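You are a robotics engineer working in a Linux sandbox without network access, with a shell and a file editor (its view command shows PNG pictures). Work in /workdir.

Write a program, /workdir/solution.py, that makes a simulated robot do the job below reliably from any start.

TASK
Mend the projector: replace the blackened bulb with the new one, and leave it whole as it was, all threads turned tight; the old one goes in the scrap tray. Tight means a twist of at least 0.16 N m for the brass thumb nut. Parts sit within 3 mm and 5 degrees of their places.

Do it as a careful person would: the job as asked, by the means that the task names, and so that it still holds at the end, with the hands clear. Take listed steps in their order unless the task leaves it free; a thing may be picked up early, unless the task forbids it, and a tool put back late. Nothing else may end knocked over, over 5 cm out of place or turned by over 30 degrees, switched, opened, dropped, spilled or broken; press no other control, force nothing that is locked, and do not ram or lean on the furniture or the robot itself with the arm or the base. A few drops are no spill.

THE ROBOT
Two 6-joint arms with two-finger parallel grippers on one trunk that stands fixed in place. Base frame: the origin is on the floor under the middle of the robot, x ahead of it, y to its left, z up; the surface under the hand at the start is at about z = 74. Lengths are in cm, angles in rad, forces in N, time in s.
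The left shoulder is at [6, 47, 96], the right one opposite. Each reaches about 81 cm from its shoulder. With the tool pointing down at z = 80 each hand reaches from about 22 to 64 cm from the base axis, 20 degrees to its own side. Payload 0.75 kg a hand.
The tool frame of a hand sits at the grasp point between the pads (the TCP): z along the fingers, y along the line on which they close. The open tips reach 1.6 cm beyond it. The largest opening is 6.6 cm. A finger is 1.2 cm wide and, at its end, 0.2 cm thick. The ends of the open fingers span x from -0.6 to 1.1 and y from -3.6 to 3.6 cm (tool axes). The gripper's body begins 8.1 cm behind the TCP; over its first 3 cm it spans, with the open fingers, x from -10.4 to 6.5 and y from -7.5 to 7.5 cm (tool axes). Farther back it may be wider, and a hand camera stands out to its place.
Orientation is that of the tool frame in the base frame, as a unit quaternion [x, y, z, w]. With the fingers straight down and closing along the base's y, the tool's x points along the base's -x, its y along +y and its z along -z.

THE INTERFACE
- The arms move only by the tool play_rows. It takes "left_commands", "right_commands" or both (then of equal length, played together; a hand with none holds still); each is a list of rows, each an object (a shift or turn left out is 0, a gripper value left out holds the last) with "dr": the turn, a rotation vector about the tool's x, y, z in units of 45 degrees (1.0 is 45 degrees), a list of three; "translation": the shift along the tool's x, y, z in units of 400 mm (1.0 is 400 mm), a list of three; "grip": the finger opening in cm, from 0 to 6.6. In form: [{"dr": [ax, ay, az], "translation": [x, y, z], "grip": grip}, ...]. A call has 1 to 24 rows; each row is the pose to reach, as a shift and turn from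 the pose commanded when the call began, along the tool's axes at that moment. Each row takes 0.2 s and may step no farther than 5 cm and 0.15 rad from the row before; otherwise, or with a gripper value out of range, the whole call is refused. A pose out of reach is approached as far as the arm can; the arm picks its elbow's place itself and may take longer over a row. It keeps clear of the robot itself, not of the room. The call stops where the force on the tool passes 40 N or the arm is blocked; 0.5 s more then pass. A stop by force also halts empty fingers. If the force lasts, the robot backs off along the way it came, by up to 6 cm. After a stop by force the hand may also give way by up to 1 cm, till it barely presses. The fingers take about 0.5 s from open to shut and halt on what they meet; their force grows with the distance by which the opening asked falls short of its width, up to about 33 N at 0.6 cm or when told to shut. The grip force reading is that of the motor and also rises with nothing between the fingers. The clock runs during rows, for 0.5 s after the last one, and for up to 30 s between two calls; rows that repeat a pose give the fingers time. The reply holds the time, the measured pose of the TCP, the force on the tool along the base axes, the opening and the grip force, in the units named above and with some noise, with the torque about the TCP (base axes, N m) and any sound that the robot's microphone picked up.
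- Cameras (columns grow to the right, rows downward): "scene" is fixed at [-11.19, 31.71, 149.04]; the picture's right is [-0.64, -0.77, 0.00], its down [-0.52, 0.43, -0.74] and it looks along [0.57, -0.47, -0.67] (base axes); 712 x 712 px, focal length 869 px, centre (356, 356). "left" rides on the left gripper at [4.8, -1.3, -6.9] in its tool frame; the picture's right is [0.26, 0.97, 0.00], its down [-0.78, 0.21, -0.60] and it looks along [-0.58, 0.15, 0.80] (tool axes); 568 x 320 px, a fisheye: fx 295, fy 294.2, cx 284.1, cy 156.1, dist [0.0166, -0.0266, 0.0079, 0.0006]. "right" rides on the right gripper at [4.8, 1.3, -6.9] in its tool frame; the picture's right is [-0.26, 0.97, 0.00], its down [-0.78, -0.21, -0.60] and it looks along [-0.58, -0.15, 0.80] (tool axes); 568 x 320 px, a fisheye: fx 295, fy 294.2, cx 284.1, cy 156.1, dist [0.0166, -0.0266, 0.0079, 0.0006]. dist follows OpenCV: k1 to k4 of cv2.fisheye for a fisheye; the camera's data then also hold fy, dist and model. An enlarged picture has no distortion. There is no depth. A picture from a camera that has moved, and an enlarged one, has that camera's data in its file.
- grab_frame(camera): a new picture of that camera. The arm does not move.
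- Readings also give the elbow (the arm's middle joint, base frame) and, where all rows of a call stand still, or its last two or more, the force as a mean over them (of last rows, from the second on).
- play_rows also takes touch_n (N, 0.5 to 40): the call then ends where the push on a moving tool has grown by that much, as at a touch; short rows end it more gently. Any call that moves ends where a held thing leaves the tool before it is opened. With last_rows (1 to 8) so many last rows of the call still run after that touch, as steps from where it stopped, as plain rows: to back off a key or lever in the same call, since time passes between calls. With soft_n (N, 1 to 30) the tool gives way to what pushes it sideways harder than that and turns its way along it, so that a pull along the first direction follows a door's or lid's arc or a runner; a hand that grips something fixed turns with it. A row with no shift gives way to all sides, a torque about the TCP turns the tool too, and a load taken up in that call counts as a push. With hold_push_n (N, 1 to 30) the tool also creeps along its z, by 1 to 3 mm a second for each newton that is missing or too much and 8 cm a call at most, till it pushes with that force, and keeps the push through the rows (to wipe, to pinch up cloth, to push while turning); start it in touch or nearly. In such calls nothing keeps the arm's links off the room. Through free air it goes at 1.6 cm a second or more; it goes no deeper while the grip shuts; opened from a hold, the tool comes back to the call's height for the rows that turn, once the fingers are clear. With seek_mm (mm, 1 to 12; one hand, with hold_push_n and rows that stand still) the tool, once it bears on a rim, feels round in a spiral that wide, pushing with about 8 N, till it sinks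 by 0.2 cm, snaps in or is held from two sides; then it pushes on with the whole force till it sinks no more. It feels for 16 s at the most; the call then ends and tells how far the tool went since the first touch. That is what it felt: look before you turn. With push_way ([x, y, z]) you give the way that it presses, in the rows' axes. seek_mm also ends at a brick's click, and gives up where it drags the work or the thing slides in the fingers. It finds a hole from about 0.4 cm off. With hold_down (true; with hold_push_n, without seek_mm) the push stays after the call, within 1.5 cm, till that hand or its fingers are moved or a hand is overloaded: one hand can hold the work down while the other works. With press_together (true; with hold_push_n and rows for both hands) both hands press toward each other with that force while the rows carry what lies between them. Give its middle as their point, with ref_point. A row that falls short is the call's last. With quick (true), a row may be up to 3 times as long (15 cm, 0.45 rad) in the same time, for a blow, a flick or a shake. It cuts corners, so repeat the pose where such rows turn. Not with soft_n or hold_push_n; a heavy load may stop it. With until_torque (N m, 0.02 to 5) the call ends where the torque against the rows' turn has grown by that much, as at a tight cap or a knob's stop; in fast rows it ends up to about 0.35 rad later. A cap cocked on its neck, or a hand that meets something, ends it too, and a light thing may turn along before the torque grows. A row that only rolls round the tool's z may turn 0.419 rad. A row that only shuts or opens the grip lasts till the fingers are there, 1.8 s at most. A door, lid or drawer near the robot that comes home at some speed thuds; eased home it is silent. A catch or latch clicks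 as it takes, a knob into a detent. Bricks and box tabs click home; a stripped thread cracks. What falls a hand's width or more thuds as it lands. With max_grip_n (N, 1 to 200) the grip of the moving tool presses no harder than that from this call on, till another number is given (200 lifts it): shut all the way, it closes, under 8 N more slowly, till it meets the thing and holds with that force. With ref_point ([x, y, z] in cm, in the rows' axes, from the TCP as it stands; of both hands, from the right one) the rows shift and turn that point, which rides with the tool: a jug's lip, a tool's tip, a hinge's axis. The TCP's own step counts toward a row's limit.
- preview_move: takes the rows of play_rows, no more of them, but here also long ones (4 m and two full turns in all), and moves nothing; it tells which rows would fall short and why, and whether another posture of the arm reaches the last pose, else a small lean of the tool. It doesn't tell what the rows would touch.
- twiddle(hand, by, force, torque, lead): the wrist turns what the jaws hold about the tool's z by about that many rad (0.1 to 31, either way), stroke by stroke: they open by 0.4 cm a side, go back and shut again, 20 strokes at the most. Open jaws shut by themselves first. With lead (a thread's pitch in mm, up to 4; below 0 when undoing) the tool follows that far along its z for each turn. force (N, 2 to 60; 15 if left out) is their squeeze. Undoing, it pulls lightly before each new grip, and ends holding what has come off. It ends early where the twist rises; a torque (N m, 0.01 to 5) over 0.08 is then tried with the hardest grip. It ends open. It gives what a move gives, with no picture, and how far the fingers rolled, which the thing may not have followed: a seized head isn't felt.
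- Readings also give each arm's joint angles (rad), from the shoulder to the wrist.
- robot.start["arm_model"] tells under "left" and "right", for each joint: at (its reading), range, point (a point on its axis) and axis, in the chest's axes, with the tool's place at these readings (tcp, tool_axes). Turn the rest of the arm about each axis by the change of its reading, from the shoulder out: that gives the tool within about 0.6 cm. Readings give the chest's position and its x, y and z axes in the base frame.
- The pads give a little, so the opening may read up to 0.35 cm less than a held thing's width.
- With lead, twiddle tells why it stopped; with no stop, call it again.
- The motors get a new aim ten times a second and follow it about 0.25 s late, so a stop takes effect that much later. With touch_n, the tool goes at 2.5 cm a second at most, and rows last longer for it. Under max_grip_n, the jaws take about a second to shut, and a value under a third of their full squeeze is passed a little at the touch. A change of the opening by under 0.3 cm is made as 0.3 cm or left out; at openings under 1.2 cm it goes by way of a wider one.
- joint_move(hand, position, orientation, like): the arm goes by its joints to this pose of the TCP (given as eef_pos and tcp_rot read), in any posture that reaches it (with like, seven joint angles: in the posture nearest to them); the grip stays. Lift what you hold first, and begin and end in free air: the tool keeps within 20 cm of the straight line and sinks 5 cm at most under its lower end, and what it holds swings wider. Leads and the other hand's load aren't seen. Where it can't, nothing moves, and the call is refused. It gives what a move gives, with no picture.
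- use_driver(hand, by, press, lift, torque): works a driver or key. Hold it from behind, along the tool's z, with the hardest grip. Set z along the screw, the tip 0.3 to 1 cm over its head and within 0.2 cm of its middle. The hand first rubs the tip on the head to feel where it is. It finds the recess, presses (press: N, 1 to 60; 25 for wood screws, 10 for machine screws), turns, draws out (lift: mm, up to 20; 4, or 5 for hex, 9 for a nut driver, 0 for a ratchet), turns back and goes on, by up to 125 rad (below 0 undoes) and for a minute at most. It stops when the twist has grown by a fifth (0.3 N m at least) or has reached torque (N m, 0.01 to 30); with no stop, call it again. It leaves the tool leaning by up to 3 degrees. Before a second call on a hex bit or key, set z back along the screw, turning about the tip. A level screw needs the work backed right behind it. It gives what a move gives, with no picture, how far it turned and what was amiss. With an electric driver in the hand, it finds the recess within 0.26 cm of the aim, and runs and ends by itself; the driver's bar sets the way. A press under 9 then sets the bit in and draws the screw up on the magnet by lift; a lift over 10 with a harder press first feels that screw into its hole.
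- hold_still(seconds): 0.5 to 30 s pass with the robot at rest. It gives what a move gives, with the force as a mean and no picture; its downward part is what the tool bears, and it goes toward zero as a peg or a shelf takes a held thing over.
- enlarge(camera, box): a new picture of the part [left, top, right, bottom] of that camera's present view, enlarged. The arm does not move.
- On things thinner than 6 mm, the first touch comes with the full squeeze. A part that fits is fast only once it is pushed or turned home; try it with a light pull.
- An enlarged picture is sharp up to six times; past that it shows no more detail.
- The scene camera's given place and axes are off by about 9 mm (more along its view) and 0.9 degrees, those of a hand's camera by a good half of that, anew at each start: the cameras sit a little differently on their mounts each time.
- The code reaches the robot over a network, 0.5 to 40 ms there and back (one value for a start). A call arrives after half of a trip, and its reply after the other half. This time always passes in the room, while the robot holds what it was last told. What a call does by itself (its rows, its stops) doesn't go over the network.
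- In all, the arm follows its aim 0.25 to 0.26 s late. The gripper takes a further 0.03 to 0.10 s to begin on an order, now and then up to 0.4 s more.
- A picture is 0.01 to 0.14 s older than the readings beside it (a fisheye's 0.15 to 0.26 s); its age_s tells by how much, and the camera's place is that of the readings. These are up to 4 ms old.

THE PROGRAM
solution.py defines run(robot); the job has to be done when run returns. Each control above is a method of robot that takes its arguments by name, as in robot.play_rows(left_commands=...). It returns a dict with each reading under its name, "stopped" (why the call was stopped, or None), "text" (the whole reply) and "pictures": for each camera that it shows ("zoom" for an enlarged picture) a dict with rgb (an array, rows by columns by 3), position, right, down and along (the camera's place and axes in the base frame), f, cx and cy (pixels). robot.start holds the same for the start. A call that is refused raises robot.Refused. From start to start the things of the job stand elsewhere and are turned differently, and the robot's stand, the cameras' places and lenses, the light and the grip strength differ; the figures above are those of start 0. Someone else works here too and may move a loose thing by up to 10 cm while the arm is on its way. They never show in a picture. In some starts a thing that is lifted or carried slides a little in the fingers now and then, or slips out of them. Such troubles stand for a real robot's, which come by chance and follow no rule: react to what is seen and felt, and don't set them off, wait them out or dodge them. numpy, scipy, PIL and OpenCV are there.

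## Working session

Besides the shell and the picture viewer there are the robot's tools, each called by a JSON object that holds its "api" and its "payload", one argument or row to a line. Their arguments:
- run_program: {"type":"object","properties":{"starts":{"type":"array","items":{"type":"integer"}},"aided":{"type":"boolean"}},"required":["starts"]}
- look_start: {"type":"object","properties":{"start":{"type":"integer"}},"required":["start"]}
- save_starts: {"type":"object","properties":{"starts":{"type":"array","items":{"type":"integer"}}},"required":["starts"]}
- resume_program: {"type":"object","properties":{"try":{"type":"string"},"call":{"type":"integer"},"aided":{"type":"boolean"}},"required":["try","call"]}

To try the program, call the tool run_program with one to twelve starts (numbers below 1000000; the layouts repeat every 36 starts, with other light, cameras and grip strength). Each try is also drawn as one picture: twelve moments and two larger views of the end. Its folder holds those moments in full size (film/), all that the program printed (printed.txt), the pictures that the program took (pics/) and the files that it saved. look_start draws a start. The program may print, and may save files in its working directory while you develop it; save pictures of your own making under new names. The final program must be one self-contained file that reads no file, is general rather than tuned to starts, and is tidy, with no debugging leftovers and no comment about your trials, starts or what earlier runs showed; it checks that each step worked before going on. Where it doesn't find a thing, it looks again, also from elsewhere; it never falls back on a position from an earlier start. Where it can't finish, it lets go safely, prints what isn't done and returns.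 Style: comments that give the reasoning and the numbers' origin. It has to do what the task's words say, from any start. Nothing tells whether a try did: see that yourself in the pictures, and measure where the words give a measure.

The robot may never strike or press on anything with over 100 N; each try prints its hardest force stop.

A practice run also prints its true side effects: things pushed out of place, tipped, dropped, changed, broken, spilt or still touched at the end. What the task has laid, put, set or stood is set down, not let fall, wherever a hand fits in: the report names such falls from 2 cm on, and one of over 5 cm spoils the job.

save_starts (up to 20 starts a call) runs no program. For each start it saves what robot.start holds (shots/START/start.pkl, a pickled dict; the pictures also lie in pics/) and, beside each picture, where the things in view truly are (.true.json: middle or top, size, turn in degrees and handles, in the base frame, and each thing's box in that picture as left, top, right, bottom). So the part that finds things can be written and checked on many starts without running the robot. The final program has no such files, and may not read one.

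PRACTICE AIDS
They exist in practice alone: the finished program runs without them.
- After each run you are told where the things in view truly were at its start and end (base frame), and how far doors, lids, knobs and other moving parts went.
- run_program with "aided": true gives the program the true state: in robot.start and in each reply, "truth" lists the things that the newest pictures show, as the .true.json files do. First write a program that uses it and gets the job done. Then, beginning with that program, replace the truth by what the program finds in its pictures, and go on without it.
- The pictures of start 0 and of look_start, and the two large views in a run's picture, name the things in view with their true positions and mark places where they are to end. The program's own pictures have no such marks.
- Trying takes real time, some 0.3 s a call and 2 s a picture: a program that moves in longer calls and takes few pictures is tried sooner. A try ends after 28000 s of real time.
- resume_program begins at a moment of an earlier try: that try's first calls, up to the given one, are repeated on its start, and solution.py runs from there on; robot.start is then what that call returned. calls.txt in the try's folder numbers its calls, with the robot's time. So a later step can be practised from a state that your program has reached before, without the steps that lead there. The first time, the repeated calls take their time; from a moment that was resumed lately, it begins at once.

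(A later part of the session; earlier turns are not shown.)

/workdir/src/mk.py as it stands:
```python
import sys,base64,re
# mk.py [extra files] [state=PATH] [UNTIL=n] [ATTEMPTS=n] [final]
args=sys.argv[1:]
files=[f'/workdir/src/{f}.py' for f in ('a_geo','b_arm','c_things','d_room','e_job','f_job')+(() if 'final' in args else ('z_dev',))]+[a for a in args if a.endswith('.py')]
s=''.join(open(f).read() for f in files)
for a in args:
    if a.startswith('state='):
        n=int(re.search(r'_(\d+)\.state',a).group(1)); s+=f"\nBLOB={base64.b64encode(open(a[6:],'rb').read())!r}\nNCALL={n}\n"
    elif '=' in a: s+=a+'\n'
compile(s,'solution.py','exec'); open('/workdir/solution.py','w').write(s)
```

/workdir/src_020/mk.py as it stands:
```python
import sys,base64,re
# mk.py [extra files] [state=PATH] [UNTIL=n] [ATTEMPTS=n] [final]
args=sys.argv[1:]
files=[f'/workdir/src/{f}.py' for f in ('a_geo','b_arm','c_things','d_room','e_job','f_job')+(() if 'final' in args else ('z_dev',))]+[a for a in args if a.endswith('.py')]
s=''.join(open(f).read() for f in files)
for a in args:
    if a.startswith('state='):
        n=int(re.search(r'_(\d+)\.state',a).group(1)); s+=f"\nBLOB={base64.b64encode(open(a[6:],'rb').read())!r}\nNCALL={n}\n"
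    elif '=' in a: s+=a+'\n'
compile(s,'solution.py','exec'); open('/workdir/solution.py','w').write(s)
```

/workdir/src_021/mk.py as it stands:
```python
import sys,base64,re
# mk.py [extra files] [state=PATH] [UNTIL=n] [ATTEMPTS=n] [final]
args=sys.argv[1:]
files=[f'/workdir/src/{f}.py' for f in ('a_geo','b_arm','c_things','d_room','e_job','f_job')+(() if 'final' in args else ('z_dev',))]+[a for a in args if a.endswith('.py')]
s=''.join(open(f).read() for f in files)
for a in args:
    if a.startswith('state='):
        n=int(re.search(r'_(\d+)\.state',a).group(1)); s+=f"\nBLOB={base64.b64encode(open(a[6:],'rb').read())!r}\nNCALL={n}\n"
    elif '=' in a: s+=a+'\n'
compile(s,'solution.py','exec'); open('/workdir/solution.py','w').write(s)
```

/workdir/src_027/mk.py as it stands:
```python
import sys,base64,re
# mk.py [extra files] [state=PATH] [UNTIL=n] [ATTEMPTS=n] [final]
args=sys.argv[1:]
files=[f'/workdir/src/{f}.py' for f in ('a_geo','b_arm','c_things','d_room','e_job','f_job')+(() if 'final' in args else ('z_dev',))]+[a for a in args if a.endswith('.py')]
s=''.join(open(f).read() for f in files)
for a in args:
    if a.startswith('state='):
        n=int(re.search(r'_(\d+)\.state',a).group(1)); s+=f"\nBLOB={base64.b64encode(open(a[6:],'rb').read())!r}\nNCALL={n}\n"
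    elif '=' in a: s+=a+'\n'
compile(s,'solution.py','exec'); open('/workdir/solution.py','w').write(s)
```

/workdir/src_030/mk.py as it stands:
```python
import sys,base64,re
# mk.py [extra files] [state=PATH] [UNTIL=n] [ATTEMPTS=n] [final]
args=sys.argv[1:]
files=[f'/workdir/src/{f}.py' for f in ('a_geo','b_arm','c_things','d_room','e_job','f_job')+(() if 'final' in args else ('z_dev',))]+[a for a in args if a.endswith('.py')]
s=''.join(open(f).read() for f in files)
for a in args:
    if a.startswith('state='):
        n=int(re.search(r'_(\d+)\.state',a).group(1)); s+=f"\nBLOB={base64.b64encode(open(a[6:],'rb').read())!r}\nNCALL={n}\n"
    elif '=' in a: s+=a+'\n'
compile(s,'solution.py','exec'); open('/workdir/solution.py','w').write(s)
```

```bash
cd /workdir; cat src/f_job.py
```

```text
# ------------------------------------------------------------------ the job

STROKE = 2.85  # the last joint turns the nut between these readings, plus and minus
TIGHT = 0.16  # N m, as the task asks
ON_NUT = np.array([0, 0, 0.55])  # where the pads are to be, from the foot of the nut, which is 1.5 cm high


class Job(Handler):
    """The steps. Each goes on from whatever state it finds, so that it can be called again after trouble."""

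    surveyed = snapped = tight = False
    undone = 0.0  # cm that the nut has been turned up the stud
    stood = np.zeros(2)  # where the stud is to stay

    def recall(self):
        for thing in self.things:
            if thing.lost:
                self.find(thing)

    def holder(self, thing):
        return thing.parent if thing.parent in self.arms else None

    def seats(self, thing):
        seat = [(0.0, self.projector.T @ thing.seat)]
        return seat if thing is self.cover else spins(seat)

    # The nut.

    def round_nut(self, arm, roll, above=0.0):
        """The most upright pose with the pads round the nut and the last joint at the reading roll; and its lean."""
        point = apply(self.nut.T, ON_NUT + EZ * above)
        home = heading(arm.shoulder - point)
        for lean in np.arange(0, 30, 0.5) * DEG:
            frame = pose(tipped(home, lean), point)
            q = arm.posture(frame @ pads_at((0, 0, 0), home + np.pi, CENTRED))
            if q is not None:
                return frame @ pads_at((0, 0, 0), home + np.pi - arm.clockwise * (roll - q[5]), CENTRED), lean
        return None, np.inf

    def come_to_nut(self, way):
        """Brings the fingers of the better placed arm round the nut, ready to turn it (way 1 tightens)."""
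        arm = min(self.arms, key=lambda arm: self.round_nut(arm, 0)[1] + (1.5 * DEG if arm.side == "right" else 0))
        roll = -way * arm.clockwise * STROKE
        self.rest(self.other(arm))
        self.travel(arm, self.round_nut(arm, roll, 1 + HOVER)[0])
        if not self.sight(self.look(arm, OPEN), self.nut, 2.0):
            self.projector.lost = True
            raise Trouble("the projector is not where it was")
        # So far off, it was someone else who moved the projector.
        if np.linalg.norm(self.nut.T[:2, 3] - self.stood) > 4:
            self.stood = self.nut.T[:2, 3]
        arm.grip(GRASPS["nut"][0].opening)
        arm.move(self.round_nut(arm, roll, 1.5)[0])
        self.sight(self.look(arm), self.nut, 0.4)
        arm.settle(self.round_nut(arm, roll, 1.5)[0], across=0.1)
        # Fingers that land on the nut stop 0.9 cm short.
        if arm.advance(self.round_nut(arm, roll)[0], 0.5) > 0.8:
            raise Trouble("the fingers met something short of the nut")
        return arm

    def grip_nut(self, arm, squeeze):
        """Centres the pads on the nut, so that they do not shove the projector, and shuts them."""
        if not self.sight(self.look(arm), self.nut, 0.8):
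            self.projector.lost = True
            raise Trouble("the nut is not where it was")
        arm.settle(self.round_nut(arm, arm.q[5])[0], across=0.1)
        arm.ease()
        self.pinch(arm, self.nut, GRASPS["nut"][0], squeeze)

    def well_on(self, arm):
        """A stretched arm wanders up and down by some millimetres, and the pads slide with it."""
        return abs(apply(inv(self.nut.T) @ arm.T, PAD)[2] - ON_NUT[2]) < 0.45

    def turn_nut(self, arm, angle):
        """Turns the gripped nut by an angle (above 0 tightens), and reckons how far that moved it
        along the stud, whose pitch is 1 mm."""
        before, place = arm.q[5], apply(self.nut.T, ON_NUT)
        middle = apply(inv(arm.T), place) * [1, 0, 1]
        # Each jerk of the arm drags the light projector a little, so the hand draws it toward where it stood.
        draw = np.r_[np.clip(self.stood - place[:2], -0.3, 0.3), 0]
        try:
            arm.spin(before + angle * arm.clockwise, middle, place + draw)
        finally:
            undone = np.clip(self.undone - 0.1 * (arm.q[5] - before) * arm.clockwise / (2 * np.pi), 0, THREAD)
            self.nut.local[2, 3] += undone - self.undone
            self.undone = undone
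        self.projector.set(shift(*(apply(arm.T, middle) - place)[:2]) @ self.projector.T)

    def wind_back(self, arm, way):
        arm.grip(GRASPS["nut"][0].opening)
        arm.spin(-way * arm.clockwise * STROKE, PAD, apply(self.nut.T, ON_NUT))

    def comes_off(self, arm):
        """Pulls at the nut till it rises or the pull reads 8 N, and tells whether it rose. Friction
        alone reads up to 4.5 N; at 13 N the projector's end lifts."""
        arm.grip(0, HARD)
        start = arm.T
        for height in np.arange(0.75, 2.2, 0.35):
            arm.move(shift(0, 0, height) @ start, 2.0, False)
            rise = arm.T[2, 3] - start[2, 3]
            if arm.force[2] < -8:
                break
            if rise > 0.75:
                self.nut.local[2, 3] += rise
                return True
        arm.move(start, 2.0, False)
        return False

    def unscrew(self):
        arm = self.come_to_nut(-1)
        for _ in range(20):
            # Only breaking it loose takes a hard grip; a light one drags the projector less.
            self.grip_nut(arm, HARD if self.undone < 0.1 else 12)
            while True:
                room = (STROKE + arm.q[5] * arm.clockwise) * self.well_on(arm)
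                # Off its thread, the nut jams on the stud if it is turned on, and falls if it is let go of.
                # So toward the end it is tried every eighth of a turn, and before each new grip.
                if self.undone >= THREAD - 0.05 * (room < 0.3) and self.comes_off(arm):
                    return self.lift(arm, self.nut)
                if room < 0.3:
                    break
                self.turn_nut(arm, -min(room, STROKE / 2, (THREAD - self.undone) * 20 * np.pi + 0.05 if self.undone < THREAD else 0.8))
            self.wind_back(arm, -1)
        raise Trouble("the nut does not come off")

    def twist(self, arm):
        """The torque against tightening in N m, less the 0.04 that the last joint takes when it runs free."""
        return -arm.torque @ arm.chain(arm.q)[0][:3, 2] - 0.04

    def wrench(self, arm):
        """Turns the nut on in small steps with the hardest grip, till the twist is well over TIGHT or the pads
        have slipped for a while. Gives the highest twist, as a mean of four readings, each off by about 0.03 N m."""
        arm.grip(0, 200)
        twists, highest = [], 0.0
        for step in range(20):
            arm.roll(arm.aim[5] + 0.025 * arm.clockwise)
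            twists.append(self.twist(arm))
            highest = max(highest, sum(twists[-4:]) / 4)
            if highest > 1.5 * TIGHT or (step > 4 and highest < 0.3 * TIGHT):
                break
        arm.roll(arm.q[5])
        return highest

    def tighten(self):
        arm = self.come_to_nut(1)
        for _ in range(20):
            # The strokes are made with so light a grip that the pads slip once the nut is down.
            self.grip_nut(arm, 9)
            if self.undone < 0.02 and self.well_on(arm):
                self.tight = self.wrench(arm) > TIGHT + 0.03
                if self.tight:
                    return self.let_go(arm, GRASPS["nut"][0])
                arm.grip(0, 9)
            end = min(STROKE, arm.q[5] * arm.clockwise + self.undone * 20 * np.pi + 1.5)
            while self.well_on(arm) and end - arm.q[5] * arm.clockwise > 0.3:
                self.turn_nut(arm, min(end - arm.q[5] * arm.clockwise, STROKE / 2))
            self.wind_back(arm, 1)
        raise Trouble("the nut does not get tight")

    def takes_thread(self, arm):
        """Gives the held nut a part of a turn and a pull. It is too near to tell by its height whether it is
        on the stud or only on the stud's tip, from where it would fall."""
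        nut, held = self.nut, self.nut.local
        nut.set(self.projector.T @ nut.seat @ shift(0, 0, THREAD), self.projector)
        self.undone = THREAD
        self.turn_nut(arm, np.clip(STROKE - arm.q[5] * arm.clockwise, 0.1, 1.6))
        if self.comes_off(arm):
            nut.parent, nut.local = arm, held
        return nut.parent is self.projector

    # Cover, glass and nut, off and on.

    def set_aside(self, thing):
        """Sets a part down, if it can at the board's far end, out of the way of bulbs and tray."""
        spots = self.spots(thing, {self.nut: (-6, 36), self.cover: (6, 30)}.get(thing, (-6, 29)))
        goals = spots[:250] if thing is self.cover else spins(spots, 30)
        if isinstance(thing, Bulb):
            goals += spins(self.sloping(spots), 30)
        # Fingertips that reach below the nut meet the board first; the nut then sinks the last millimetres.
        if thing is self.nut:
            goals += [(cost + 6, shift(0, 0, 0.7) @ T) for cost, T in goals]
        if not self.holder(thing):
            self.take(self.plan_boldly(thing, GRASPS[thing.name], goals), thing)
        arm = self.holder(thing)
        self.set_down(arm, self.carry(arm, goals, HOVER))

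    def pick_up_nut(self):
        """Brings a fallen nut to a free place: onto its foot if it can be turned so far in one go, else onto
        its rim so that the next go will do it, else any way up."""
        nut, grasps = self.nut, GRASPS["fallen nut"]
        spots = self.spots(nut, (-6, 36))[::2]
        on_foot = spins(self.way_stations(nut, spots, GRASPS["nut"], self.seats(nut), nut.lift), 30)
        on_rim = [(cost + 20, T @ pose(turn(EY * np.pi / 2), (-0.75, 0, 1.3))) for cost, T in spins(spots, 45)]
        on_head = [(cost + 40, T @ pose(turn(EY * np.pi), (0, 0, 1.5))) for cost, T in spots]
        stations = self.way_stations(nut, on_rim, grasps, on_foot, HOVER)
        goals = on_foot + spins(stations + [(cost + 20, T) for cost, T in on_rim + on_head], 30)
        plan = self.plan_boldly(nut, grasps, goals)
        self.take(plan, nut)
        self.set_down(plan.arm, self.carry(plan.arm, goals, HOVER))

    def put_back(self, thing, leeway):
        projector = self.projector
        plan = self.plan(thing, GRASPS[thing.name], self.seats(thing), thing.lift)
        if plan.arm:
            # The load will hide the seat, so the empty hand looks at it first, turned as it will be there.
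            _, goal = self.cheapest(plan.arm, thing, self.seats(thing), plan.grasp, thing.lift)
            tool = goal @ plan.grasp.T
            T = self.vantage(plan.arm, apply(projector.T, (0, 5, 0)), 18, heading(-tool[:3, 0]))
            self.rest(self.other(plan.arm))
            self.travel(plan.arm, shift(0, 0, 8) @ tool if T is None else T)
            self.sight_projector(plan.arm)
        self.take(plan, thing)
        self.insert(plan.arm, inv(projector.T) @ self.carry(plan.arm, self.seats(thing), thing.lift), leeway)
        thing.set(projector.T @ thing.seat, projector)
        self.let_go(plan.arm, thing.grasp)

    def start_nut(self):
        nut = self.nut
        _, arm, _ = plan = self.plan(nut, GRASPS["nut"], self.seats(nut), nut.lift)
        if arm is None:
            return self.pick_up_nut()
        self.take(plan, nut)
        # The last joint must be left room to start the nut on its thread.
        postures = [(T, arm.posture(T @ inv(nut.local))) for _, T in self.seats(nut)]
        goals = [(3.0 * (q[5] * arm.clockwise > STROKE - 1.6), T) for T, q in postures if q is not None]
        goal = inv(self.projector.T) @ self.carry(arm, goals, nut.lift)
        self.sight_projector(arm)
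        self.insert(arm, goal, 0.8, self.takes_thread)
        self.let_go(arm, nut.grasp)

    def sight_projector(self, arm):
        if not self.sight(self.look(arm, OPEN), self.projector, 1.5):
            self.projector.lost = True
            raise Trouble("the projector is not where it was")

    # The bulbs.

    def hold_down(self, arm):
        """Presses the lamp plate beside the stud with shut fingers. Unheld, the projector lifts at 11 N."""
        home, solids, options = heading(arm.shoulder - self.projector.T[:3, 3]), self.obstacles(), []
        for x, lean, swing, yaw in itertools.product((-1.5, 1.5), (35, 43, 50, 57), (-30, -15, 0, 15, 30), range(0, 360, 30)):
            T = pose(tipped(home + swing * DEG, lean * DEG) @ tool_down(yaw * DEG), apply(self.projector.T, (x, -0.75, 0))) @ shift(*-PAD)
            T = shift(0, 0, self.projector.T[2, 3] + 0.6 - apply(T, finger_pair(0))[:, 2].min()) @ T
            # The other hand will need the room over the bulb.
            room = np.hypot(*(apply(T, BODY) - self.old.T[:3, 3])[:, :2].T).min()
            if room > 7:
                options.append((self.strain(arm, T, 0, solids, 14) + 25 / room, T))
        cost, T = min(options, key=lambda option: option[0], default=(np.inf, None))
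        if cost == np.inf:
            raise Trouble(f"the {arm.side} hand cannot hold the projector down")
        local = inv(self.projector.T) @ T
        self.rest(self.other(arm))
        self.travel(arm, T @ shift(0, 0, -6))
        self.sight(self.look(arm, OPEN), self.projector, 1.5)
        arm.grip(0, 5)
        arm.move(shift(0, 0, 0.6) @ self.projector.T @ local, 4.0)
        arm.settle(shift(0, 0, 0.6) @ self.projector.T @ local, across=0.12)
        if arm.advance(shift(0, 0, -1.5) @ self.projector.T @ local) < 0.2:
            raise Trouble("the fingers did not meet the lamp plate")
        self.pressing = arm
        arm.push(-14)

    def stop_pressing(self):
        arm, self.pressing = self.pressing, None
        if arm:
            arm.push(0)
            arm.move(shift(0, 0, 1) @ arm.T, 2.0, False)
            arm.move(arm.T @ shift(0, 0, -5), 5.0, False)

    def pull_old(self):
        bulb, grasps = self.old, GRASPS["standing bulb"]
        puller = self.plan(bulb, grasps).arm or self.arms[0]
        self.hold_down(self.other(puller))
        plan = self.plan(bulb, grasps, spins(self.sloping(self.tray_places()), 20))
        self.approach(plan if plan.arm else self.plan(bulb, grasps), bulb)
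        self.pinch(puller, bulb, grasps[0], 28)
        start, seated, self.link.heard = puller.T, inv(puller.T) @ bulb.T, ""
        for force in range(8, 37, 4):
            puller.push(force)
            if "pop" in self.link.heard or puller.T[2, 3] - start[2, 3] > 1.6:
                break
        else:
            puller.push(0)
            raise Trouble("the old bulb does not come out")
        bulb.parent, bulb.local = puller, pinched(seated)
        puller.move(shift(0, 0, max(bulb.lift, puller.T[2, 3] - start[2, 3])) @ start, 4.0, False)
        self.stop_pressing()
        self.check_load(puller)

    def relay(self, bulb, grasps, goals, lift):
        """Lays a bulb where a hand can take it on to the goals; or, held as it is, anywhere."""
        stations = self.way_stations(bulb, self.spots(bulb, (-6, -4)), grasps[:8], goals, lift)
        if not self.holder(bulb):
            self.take(self.plan_boldly(bulb, GRASPS["lying bulb"], spins(stations)), bulb)
        arm, places = self.holder(bulb), spins(stations) + spins(self.sloping(stations), 20)
        if self.best_goal(arm, places, HOVER) is None:
            self.set_aside(bulb)
        else:
            self.set_down(arm, self.carry(arm, places, HOVER))
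        self.recall()

    def scrap_old(self):
        bulb, tray = self.old, self.tray
        grasps, lift = GRASPS["lying bulb"], HOVER + 1.5

        def goals():
            # Only here, between walls, may it be let go of before it lies flat.
            places = self.tray_places()
            return spins(places + self.sloping(places) + self.sloping(places, (18, 26, 34), 2.5))

        for _ in range(4):
            if not self.holder(bulb):
                if self.in_tray(bulb.T):
                    return
                plan = self.plan(bulb, grasps, spins(self.tray_places()), lift)
                if plan.arm:
                    self.take(plan, bulb)
            arm = self.holder(bulb)
            if arm is None or self.best_goal(arm, goals(), lift) is None:
                self.relay(bulb, grasps, spins(self.tray_places()), lift)
                continue
            goal = inv(tray.T) @ self.carry(arm, goals(), lift)
            if not self.sight(self.look(arm), tray, 0.6):
                self.find(tray)
                goal = inv(tray.T) @ self.carry(arm, goals(), lift)
            self.set_down(arm, tray.T @ goal)
            self.find(tray)
            self.find(bulb)
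        if not self.in_tray(bulb.T):
            raise Trouble("the old bulb is not in the tray")

    def stand_new(self):
        bulb, grasps, projector = self.new, GRASPS["bulb to stand"], self.projector
        plan = None if self.holder(bulb) else self.plan(bulb, grasps, self.seats(bulb), bulb.lift)
        # At this cost the fingers would pass within about 2 mm of something.
        if plan is None or plan.cost > 6:
            self.relay(bulb, grasps, self.seats(bulb), bulb.lift)
            plan = self.plan(bulb, grasps, self.seats(bulb), bulb.lift)
        self.take(plan, bulb)
        goal = inv(projector.T) @ self.carry(plan.arm, self.seats(bulb), bulb.lift)
        self.sight_projector(plan.arm)
        self.insert(plan.arm, goal, 0.9)
        bulb.set(projector.T @ bulb.seat, projector)
        self.let_go(plan.arm, bulb.grasp)

    def press_new(self):
        bulb = self.new
        plan = self.plan(bulb, GRASPS["standing bulb"])
        self.approach(plan, bulb)
        self.pinch(plan.arm, bulb, plan.grasp, 28)
        for force in range(8, 33, 4):
            plan.arm.push(-force)
            self.snapped = "snap" in self.link.heard
            if self.snapped:
                break
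        plan.arm.push(0)
        self.let_go(plan.arm, plan.grasp)
        if not self.snapped:
            raise Trouble("the new bulb did not snap home")

    # The whole.

    def recover(self):
        """After trouble: notes what has slipped out, opens the empty hands a little and backs off."""
        self.pressing = None
        for arm in self.arms:
            arm.ease()
            if self.load(arm) and not self.holds(arm):
                self.lose(self.load(arm))
            if self.load(arm) is None and arm.width < OPEN - 0.3:
                arm.grip(min(arm.width + 1.2, OPEN))
        for arm in self.arms:
            load = self.load(arm)
            if load and self.above_seat(load) is not None:
                arm.move(shift(0, 0, max(load.lift - self.above_seat(load), 0.1)) @ arm.T, 4.0, False)
                continue
            ways = [way for way in self.ways_out(arm, arm.q, self.scene(arm)) if len(way) == 4]
            # At the end of its reach, the arm can only rise by its shoulder.
            ways = ways or [[arm.q + RAISE * angle for angle in (0.02, 0.04, 0.06)]]
            if arm.T[2, 3] < 95:
                arm.follow(ways[0 if load else -1], False)

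    def unload(self, arm):
        """Gets rid of what a hand still holds: at a free place, or else on whatever is below it."""
        thing = self.load(arm)
        if thing and not attempt(self, f"set the {thing.name} down", lambda: self.set_aside(thing)) and self.load(arm):
            arm.advance(shift(0, 0, TABLE - arm.T[2, 3]) @ arm.T, 0.6)
            thing.set(thing.T)
            self.let_go(arm, thing.grasp, EZ)

    def to_do(self):
        """The steps that are left as things stand, each with its name."""
        projector, nut, cover, glass, old, new = self.projector, self.nut, self.cover, self.glass, self.old, self.new
        unmended = not self.snapped
        scrapped = old.parent is None and not old.lost and self.in_tray(old.T)
        lost = [thing.name for thing in self.things if thing.lost]

        def in_the_way(thing):
            """A part that is still held after trouble is set down too, to be taken afresh."""
            return self.holder(thing) or (unmended and not thing.lost and thing.T[2, 3] > BOARD + thing.foot + 3)

        steps = [(not self.surveyed, "calibrate the arms on the projector", self.survey),
                 (lost, "find the " + " and the ".join(lost), self.recall),
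                 (unmended and nut.parent is projector, "unscrew the nut", self.unscrew),
                 (in_the_way(nut), "set the nut aside", (lambda: self.set_aside(nut)) if self.holder(nut) else self.pick_up_nut),
                 (in_the_way(cover), "set the cover aside", lambda: self.set_aside(cover)),
                 (in_the_way(glass), "set the heat glass aside", lambda: self.set_aside(glass)),
                 (old.parent is projector, "pull the old bulb", self.pull_old),
                 (not scrapped, "lay the old bulb in the tray", self.scrap_old),
                 (new.parent is not projector, "stand the new bulb in the socket", self.stand_new),
                 (unmended, "press the new bulb home", self.press_new),
                 (unmended or glass.parent is not projector, "put the heat glass back", lambda: self.put_back(glass, 0.25)),
                 (unmended or cover.parent is not projector, "put the cover back", lambda: self.put_back(cover, 0.35)),
                 (unmended or nut.parent is not projector, "put the nut on the stud", self.start_nut),
                 (not self.tight, "turn the nut tight", self.tighten)]
        return [(name, step) for due, name, step in steps if due]


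def attempt(job, name, step):
    """Runs a step. After trouble of any kind the hands back off. Tells whether all went well."""
    try:
        step()
        return True
    except Exception as trouble:
        print(f"Could not {name}: {trouble}")
    for _ in range(2):
        try:
            job.recover()
            break
        except Trouble as trouble:
            print(f"Could not back off: {trouble}")
    return False


def run(robot):
    job, failures = Job(robot), Counter()
    # Fourteen steps do it when nothing goes wrong.
    for _ in range(60):
        steps = job.to_do()
        if not steps or failures[steps[0][0]] >= 5:
            break
        failures[steps[0][0]] += not attempt(job, *steps[0])
    for arm in job.arms:
        attempt(job, f"empty the {arm.side} hand", lambda: job.unload(arm))
    for arm in job.arms:
        attempt(job, f"take the {arm.side} hand away", lambda: job.rest(arm))
    left = [name for name, _ in job.to_do()]
    print("Not done: " + "; ".join(left) + "." if left else "The projector is mended.")
```

```bash
cd /workdir; cp -r src src_036; python3 src/mk.py final; wc solution.py; awk 'length>140' solution.py | wc -l; awk 'length>120' solution.py | wc -l; grep -n "open(\|import " solution.py
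```

```text
  2092  14647 108532 solution.py
1
36
14:import itertools
15:from collections import Counter, namedtuple
17:import cv2
18:import numpy as np
19:from scipy.optimize import least_squares
20:from scipy.spatial.distance import cdist
21:from scipy.spatial.transform import Rotation
```

{"api": "run_program", "payload": {
  "starts": [224,242,217,218,220,223,227,230,232,237,244,248]
}}

```text
start 224: the program ran to its end; ended at 1437 s after 748 calls; force stops 0; side effects: none; picture: runs/036_start224/film.png
truly, at the start (base frame, cm): louvred cover middle [36.7, 2.9, 84.3], turned -90.0 degrees; new bulb middle [31.4, -11.1, 76.3], turned -22.0 degrees; brass thumb nut middle [36.7, 0.1, 89.9], turned -90.0 degrees; scrap tray top [41.9, -17.6, 75.4], turned -78.0 degrees; scrap tray middle [41.9, -17.6, 76.1], turned -78.0 degrees; projector middle [36.7, 9.9, 82.6], turned -90.0 degrees; short lap board middle [36.7, 8.5, 75.4], turned -90.0 degrees; projector leaflet middle [64.9, 2.3, 87.3], turned -102.0 degrees
truly, at the end (base frame, cm): louvred cover middle [36.0, 3.0, 84.3], turned -93.0 degrees; brass thumb nut middle [35.9, 0.2, 89.9], turned -92.0 degrees; blackened bulb middle [43.1, -17.2, 76.7], turned -79.0 degrees; scrap tray top [41.7, -17.6, 75.4], turned -78.0 degrees
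Could not stand the new bulb in the socket: the new bulb is not where it was
Could not put the nut on the stud: the nut is not where it was
The projector is mended.

start 242: the program ran to its end; ended at 1618 s after 899 calls; force stops 0; side effects: none; picture: runs/036_start242/film.png
truly, at the start (base frame, cm): louvred cover middle [36.7, 2.9, 84.3], turned -90.0 degrees; new bulb middle [41.8, -4.7, 76.2], turned 77.0 degrees; brass thumb nut middle [36.7, 0.1, 89.9], turned -90.0 degrees; scrap tray top [36.7, -17.8, 75.4], turned -90.0 degrees; scrap tray middle [36.7, -17.8, 76.1], turned -90.0 degrees; projector middle [36.7, 9.9, 82.6], turned -90.0 degrees; short lap board middle [36.7, 8.5, 75.4], turned -90.0 degrees; projector leaflet middle [63.2, -5.1, 87.3], turned -81.0 degrees
truly, at the end (base frame, cm): louvred cover middle [36.1, 2.8, 84.3], turned -92.0 degrees; brass thumb nut middle [36.0, 0.0, 89.9], turned -158.0 degrees; blackened bulb middle [37.1, -17.4, 76.6], turned 90.0 degrees; scrap tray top [36.8, -17.8, 75.4], turned -90.0 degrees; scrap tray middle [36.8, -17.8, 76.1], turned -90.0 degrees
Could not put the heat glass back: the heat glass does not go into its seat
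The projector is mended.

start 217: the program ran to its end; ended at 1172 s after 613 calls; force stops 0; side effects: none; picture: runs/036_start217/film.png
truly, at the start (base frame, cm): louvred cover middle [36.7, 7.9, 84.3], turned -90.0 degrees; new bulb middle [28.4, -7.2, 76.3], turned -7.0 degrees; brass thumb nut middle [36.7, 5.1, 89.9], turned -90.0 degrees; scrap tray top [36.7, -12.8, 75.4], turned -90.0 degrees; projector middle [36.7, 14.9, 82.6], turned -90.0 degrees; short lap board middle [36.7, 13.5, 75.4], turned -90.0 degrees; scrap tray middle [36.7, -12.8, 76.1], turned -90.0 degrees; projector leaflet middle [63.9, 4.6, 87.3], turned -76.0 degrees
truly, at the end (base frame, cm): louvred cover middle [36.7, 7.9, 84.3], turned -90.0 degrees; brass thumb nut middle [36.6, 5.1, 89.9], turned -138.0 degrees; blackened bulb middle [37.7, -12.5, 76.7], turned 69.0 degrees; scrap tray top [36.7, -12.8, 75.4], turned -90.0 degrees; projector middle [36.7, 14.9, 82.6], turned -90.0 degrees
The projector is mended.

start 218: the program ran to its end; ended at 1276 s after 668 calls; force stops 0; side effects: none; picture: runs/036_start218/film.png
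truly, at the start (base frame, cm): louvred cover middle [36.7, 7.9, 84.3], turned -90.0 degrees; new bulb middle [38.4, -0.2, 76.2], turned -92.0 degrees; brass thumb nut middle [36.7, 5.1, 89.9], turned -90.0 degrees; scrap tray top [38.5, -11.4, 75.4], turned -91.0 degrees; projector middle [36.7, 14.9, 82.6], turned -90.0 degrees; scrap tray middle [38.5, -11.4, 76.1], turned -91.0 degrees; short lap board middle [36.7, 13.5, 75.4], turned -90.0 degrees; projector leaflet middle [62.2, 16.2, 87.3], turned -78.0 degrees
truly, at the end (base frame, cm): louvred cover middle [36.6, 7.9, 84.3], turned -90.0 degrees; brass thumb nut middle [36.6, 5.1, 89.9], turned 146.0 degrees; blackened bulb middle [38.8, -11.7, 76.7], turned -111.0 degrees; scrap tray top [38.6, -11.4, 75.4], turned -91.0 degrees; projector middle [36.6, 14.9, 82.6], turned -91.0 degrees
The projector is mended.

start 220: the program ran to its end; ended at 1359 s after 695 calls; force stops 0; side effects: none; picture: runs/036_start220/film.png
truly, at the start (base frame, cm): louvred cover middle [41.7, 2.9, 84.3], turned -90.0 degrees; new bulb middle [34.5, -9.2, 76.3], turned -111.0 degrees; brass thumb nut middle [41.7, 0.1, 89.9], turned -90.0 degrees; scrap tray top [41.7, -17.8, 75.4], turned -90.0 degrees; projector middle [41.7, 9.9, 82.6], turned -90.0 degrees; scrap tray middle [41.7, -17.8, 76.1], turned -90.0 degrees; short lap board middle [41.7, 8.5, 75.4], turned -90.0 degrees
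truly, at the end (base frame, cm): louvred cover middle [41.2, 2.8, 84.3], turned -92.0 degrees; brass thumb nut middle [41.0, 0.0, 89.9], turned -118.0 degrees; blackened bulb middle [42.2, -17.5, 76.6], turned 90.0 degrees; scrap tray top [41.8, -17.8, 75.4], turned -90.0 degrees
The projector is mended.

start 223: the program ran to its end; ended at 1400 s after 744 calls; force stops 0; side effects: none; picture: runs/036_start223/film.png
truly, at the start (base frame, cm): louvred cover middle [41.7, 7.9, 84.3], turned -90.0 degrees; new bulb middle [49.7, -5.0, 76.2], turned -55.0 degrees; brass thumb nut middle [41.7, 5.1, 89.9], turned -90.0 degrees; scrap tray top [34.1, -9.9, 75.4], turned 174.0 degrees; projector middle [41.7, 14.9, 82.6], turned -90.0 degrees; short lap board middle [41.7, 13.5, 75.4], turned -90.0 degrees; scrap tray middle [34.1, -9.9, 76.1], turned 174.0 degrees; projector leaflet middle [68.4, 20.3, 87.3], turned -83.0 degrees
truly, at the end (base frame, cm): louvred cover middle [41.5, 7.9, 84.3], turned -91.0 degrees; brass thumb nut middle [41.4, 5.1, 89.9], turned 109.0 degrees; blackened bulb middle [33.9, -9.6, 76.7], turned -14.0 degrees; scrap tray top [34.2, -9.9, 75.4], turned 174.0 degrees; projector middle [41.6, 14.9, 82.6], turned -91.0 degrees
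Could not put the cover back: the cover is not where it was
The projector is mended.

start 227: the program ran to its end; ended at 1324 s after 690 calls; force stops 0; side effects: none; picture: runs/036_start227/film.png
truly, at the start (base frame, cm): louvred cover middle [41.7, 7.9, 84.3], turned -90.0 degrees; new bulb middle [46.3, -3.5, 76.3], turned -11.0 degrees; brass thumb nut middle [41.7, 5.1, 89.9], turned -90.0 degrees; scrap tray top [33.0, -8.5, 75.4], turned 102.0 degrees; projector middle [41.7, 14.9, 82.6], turned -90.0 degrees; short lap board middle [41.7, 13.5, 75.4], turned -90.0 degrees; scrap tray middle [33.0, -8.5, 76.1], turned 102.0 degrees; projector leaflet middle [71.5, 10.9, 87.3], turned -102.0 degrees
truly, at the end (base frame, cm): louvred cover middle [41.6, 7.8, 84.3], turned -91.0 degrees; brass thumb nut middle [41.5, 5.0, 89.9], turned 107.0 degrees; blackened bulb middle [33.1, -8.3, 76.7], turned 65.0 degrees; scrap tray top [33.1, -8.5, 75.4], turned 102.0 degrees; projector middle [41.7, 14.8, 82.6], turned -91.0 degrees
The projector is mended.

start 230: the program ran to its end; ended at 1682 s after 969 calls; force stops 0; side effects: none; picture: runs/036_start230/film.png
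truly, at the start (base frame, cm): louvred cover middle [46.7, 7.9, 84.3], turned -90.0 degrees; new bulb middle [39.8, -4.8, 76.3], turned -57.0 degrees; brass thumb nut middle [46.7, 5.1, 89.9], turned -90.0 degrees; scrap tray top [45.4, -12.7, 75.4], turned 91.0 degrees; projector middle [46.7, 14.9, 82.6], turned -90.0 degrees; scrap tray middle [45.4, -12.7, 76.1], turned 91.0 degrees; short lap board middle [46.7, 13.5, 75.4], turned -90.0 degrees; projector leaflet middle [71.9, 11.5, 87.3], turned -89.0 degrees
truly, at the end (base frame, cm): louvred cover middle [46.0, 7.8, 84.3], turned -92.0 degrees; brass thumb nut middle [45.9, 5.0, 89.9], turned -53.0 degrees; blackened bulb middle [46.2, -11.7, 76.7], turned 91.0 degrees; scrap tray top [45.5, -12.7, 75.4], turned 91.0 degrees
Could not stand the new bulb in the socket: the new bulb does not go into its seat
Could not turn the nut tight: stopped in row 13 (left hand): the held thing left the tool
The projector is mended.

start 232: the program ran to its end; ended at 1275 s after 663 calls; force stops 0; side effects: none; picture: runs/036_start232/film.png
truly, at the start (base frame, cm): louvred cover middle [36.7, 12.9, 84.3], turned -90.0 degrees; new bulb middle [29.6, 1.2, 76.3], turned 34.0 degrees; brass thumb nut middle [36.7, 10.1, 89.9], turned -90.0 degrees; scrap tray top [36.7, -7.8, 75.4], turned -90.0 degrees; projector middle [36.7, 19.9, 82.6], turned -90.0 degrees; scrap tray middle [36.7, -7.8, 76.1], turned -90.0 degrees; short lap board middle [36.7, 18.5, 75.4], turned -90.0 degrees
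truly, at the end (base frame, cm): louvred cover middle [36.5, 12.9, 84.3], turned -91.0 degrees; brass thumb nut middle [36.4, 10.1, 89.9], turned -102.0 degrees; blackened bulb middle [36.6, -7.9, 76.7], turned 83.0 degrees; scrap tray top [36.7, -7.7, 75.4], turned -90.0 degrees; projector middle [36.6, 19.9, 82.6], turned -91.0 degrees; short lap board middle [36.7, 18.5, 75.4], turned -90.0 degrees
Could not put the cover back: the cover is not where it was
The projector is mended.

start 237: the program ran to its end; ended at 1391 s after 754 calls; force stops 0; side effects: none; picture: runs/036_start237/film.png
truly, at the start (base frame, cm): louvred cover middle [41.7, 7.9, 84.3], turned -90.0 degrees; new bulb middle [49.6, -2.5, 76.3], turned -151.0 degrees; brass thumb nut middle [41.7, 5.1, 89.9], turned -90.0 degrees; scrap tray top [41.7, -12.8, 75.4], turned -90.0 degrees; projector middle [41.7, 14.9, 82.6], turned -90.0 degrees; scrap tray middle [41.7, -12.8, 76.1], turned -90.0 degrees; short lap board middle [41.7, 13.5, 75.4], turned -90.0 degrees; projector leaflet middle [65.2, 14.6, 87.3], turned -91.0 degrees
truly, at the end (base frame, cm): louvred cover middle [41.6, 7.8, 84.3], turned -91.0 degrees; brass thumb nut middle [41.6, 5.0, 89.9], turned 125.0 degrees; blackened bulb middle [42.0, -13.2, 76.6], turned 90.0 degrees; scrap tray top [41.8, -12.8, 75.4], turned -90.0 degrees; projector middle [41.7, 14.8, 82.6], turned -91.0 degrees
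Could not lay the old bulb in the tray: the old bulb is not where it was
The projector is mended.

start 244: the program ran to its end; ended at 1241 s after 642 calls; force stops 0; side effects: none; picture: runs/036_start244/film.png
truly, at the start (base frame, cm): louvred cover middle [36.7, 17.9, 84.3], turned -90.0 degrees; new bulb middle [31.2, 6.7, 76.3], turned -167.0 degrees; brass thumb nut middle [36.7, 15.1, 89.9], turned -90.0 degrees; scrap tray top [37.3, -4.5, 75.4], turned 161.0 degrees; scrap tray middle [37.3, -4.5, 76.1], turned 161.0 degrees; projector middle [36.7, 24.9, 82.6], turned -90.0 degrees; short lap board middle [36.7, 23.5, 75.4], turned -90.0 degrees; projector leaflet middle [65.5, 10.8, 87.3], turned -76.0 degrees
truly, at the end (base frame, cm): louvred cover middle [36.6, 17.9, 84.3], turned -91.0 degrees; brass thumb nut middle [36.6, 15.1, 89.9], turned -119.0 degrees; blackened bulb middle [36.7, -4.4, 76.7], turned -36.0 degrees; scrap tray top [37.1, -4.3, 75.4], turned 161.0 degrees; projector middle [36.7, 24.9, 82.6], turned -90.0 degrees; short lap board middle [36.7, 23.5, 75.4], turned -90.0 degrees
The projector is mended.

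start 248: the program ran to its end; ended at 1284 s after 692 calls; force stops 0; side effects: none; picture: runs/036_start248/film.png
truly, at the start (base frame, cm): louvred cover middle [46.7, 12.9, 84.3], turned -90.0 degrees; new bulb middle [41.8, 3.9, 76.2], turned 28.0 degrees; brass thumb nut middle [46.7, 10.1, 89.9], turned -90.0 degrees; scrap tray top [39.0, -5.1, 75.4], turned -73.0 degrees; projector middle [46.7, 19.9, 82.6], turned -90.0 degrees; short lap board middle [46.7, 18.5, 75.4], turned -90.0 degrees; scrap tray middle [39.0, -5.1, 76.1], turned -73.0 degrees
truly, at the end (base frame, cm): louvred cover middle [46.5, 12.8, 84.3], turned -91.0 degrees; brass thumb nut middle [46.5, 10.0, 89.9], turned 140.0 degrees; blackened bulb middle [39.7, -5.4, 76.7], turned 71.0 degrees; scrap tray top [39.0, -5.6, 75.4], turned -72.0 degrees; projector middle [46.6, 19.8, 82.6], turned -91.0 degrees
Could not put the nut on the stud: the nut is not where it was
The projector is mended.
```

```bash
cd /workdir; ls runs/036_start230; ls runs/036_start230/film; tail -30 runs/036_start230/calls.txt | cut -c1-260
```

```text
calls.txt
film
film.png
pics
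printed.txt
solution.py
00_0s.png
01_59s.png
02_102s.png
03_168s.png
04_268s.png
05_421s.png
06_589s.png
07_808s.png
08_997s.png
09_1229s.png
10_1436s.png
11_1682s.png
940 1638.5 s play_rows
941 1638.5 s grab_frame
942 1641.7 s play_rows
943 1643.6 s play_rows
944 1643.6 s grab_frame
945 1645.2 s play_rows
946 1646.5 s play_rows
947 1647.7 s play_rows
948 1648.8 s play_rows
949 1650.5 s play_rows
950 1651.7 s play_rows
951 1652.8 s play_rows
952 1652.8 s grab_frame
953 1654.4 s play_rows
954 1655.5 s play_rows
955 1657.7 s play_rows
956 1658.6 s play_rows
957 1659.9 s play_rows
958 1661.2 s play_rows
959 1662.5 s play_rows
960 1663.9 s play_rows
961 1665.2 s play_rows
962 1666.5 s play_rows
963 1667.8 s play_rows
964 1669.2 s play_rows
965 1670.5 s play_rows
966 1671.6 s play_rows
967 1673.9 s play_rows
968 1677.9 s play_rows
969 1681.6 s play_rows
```

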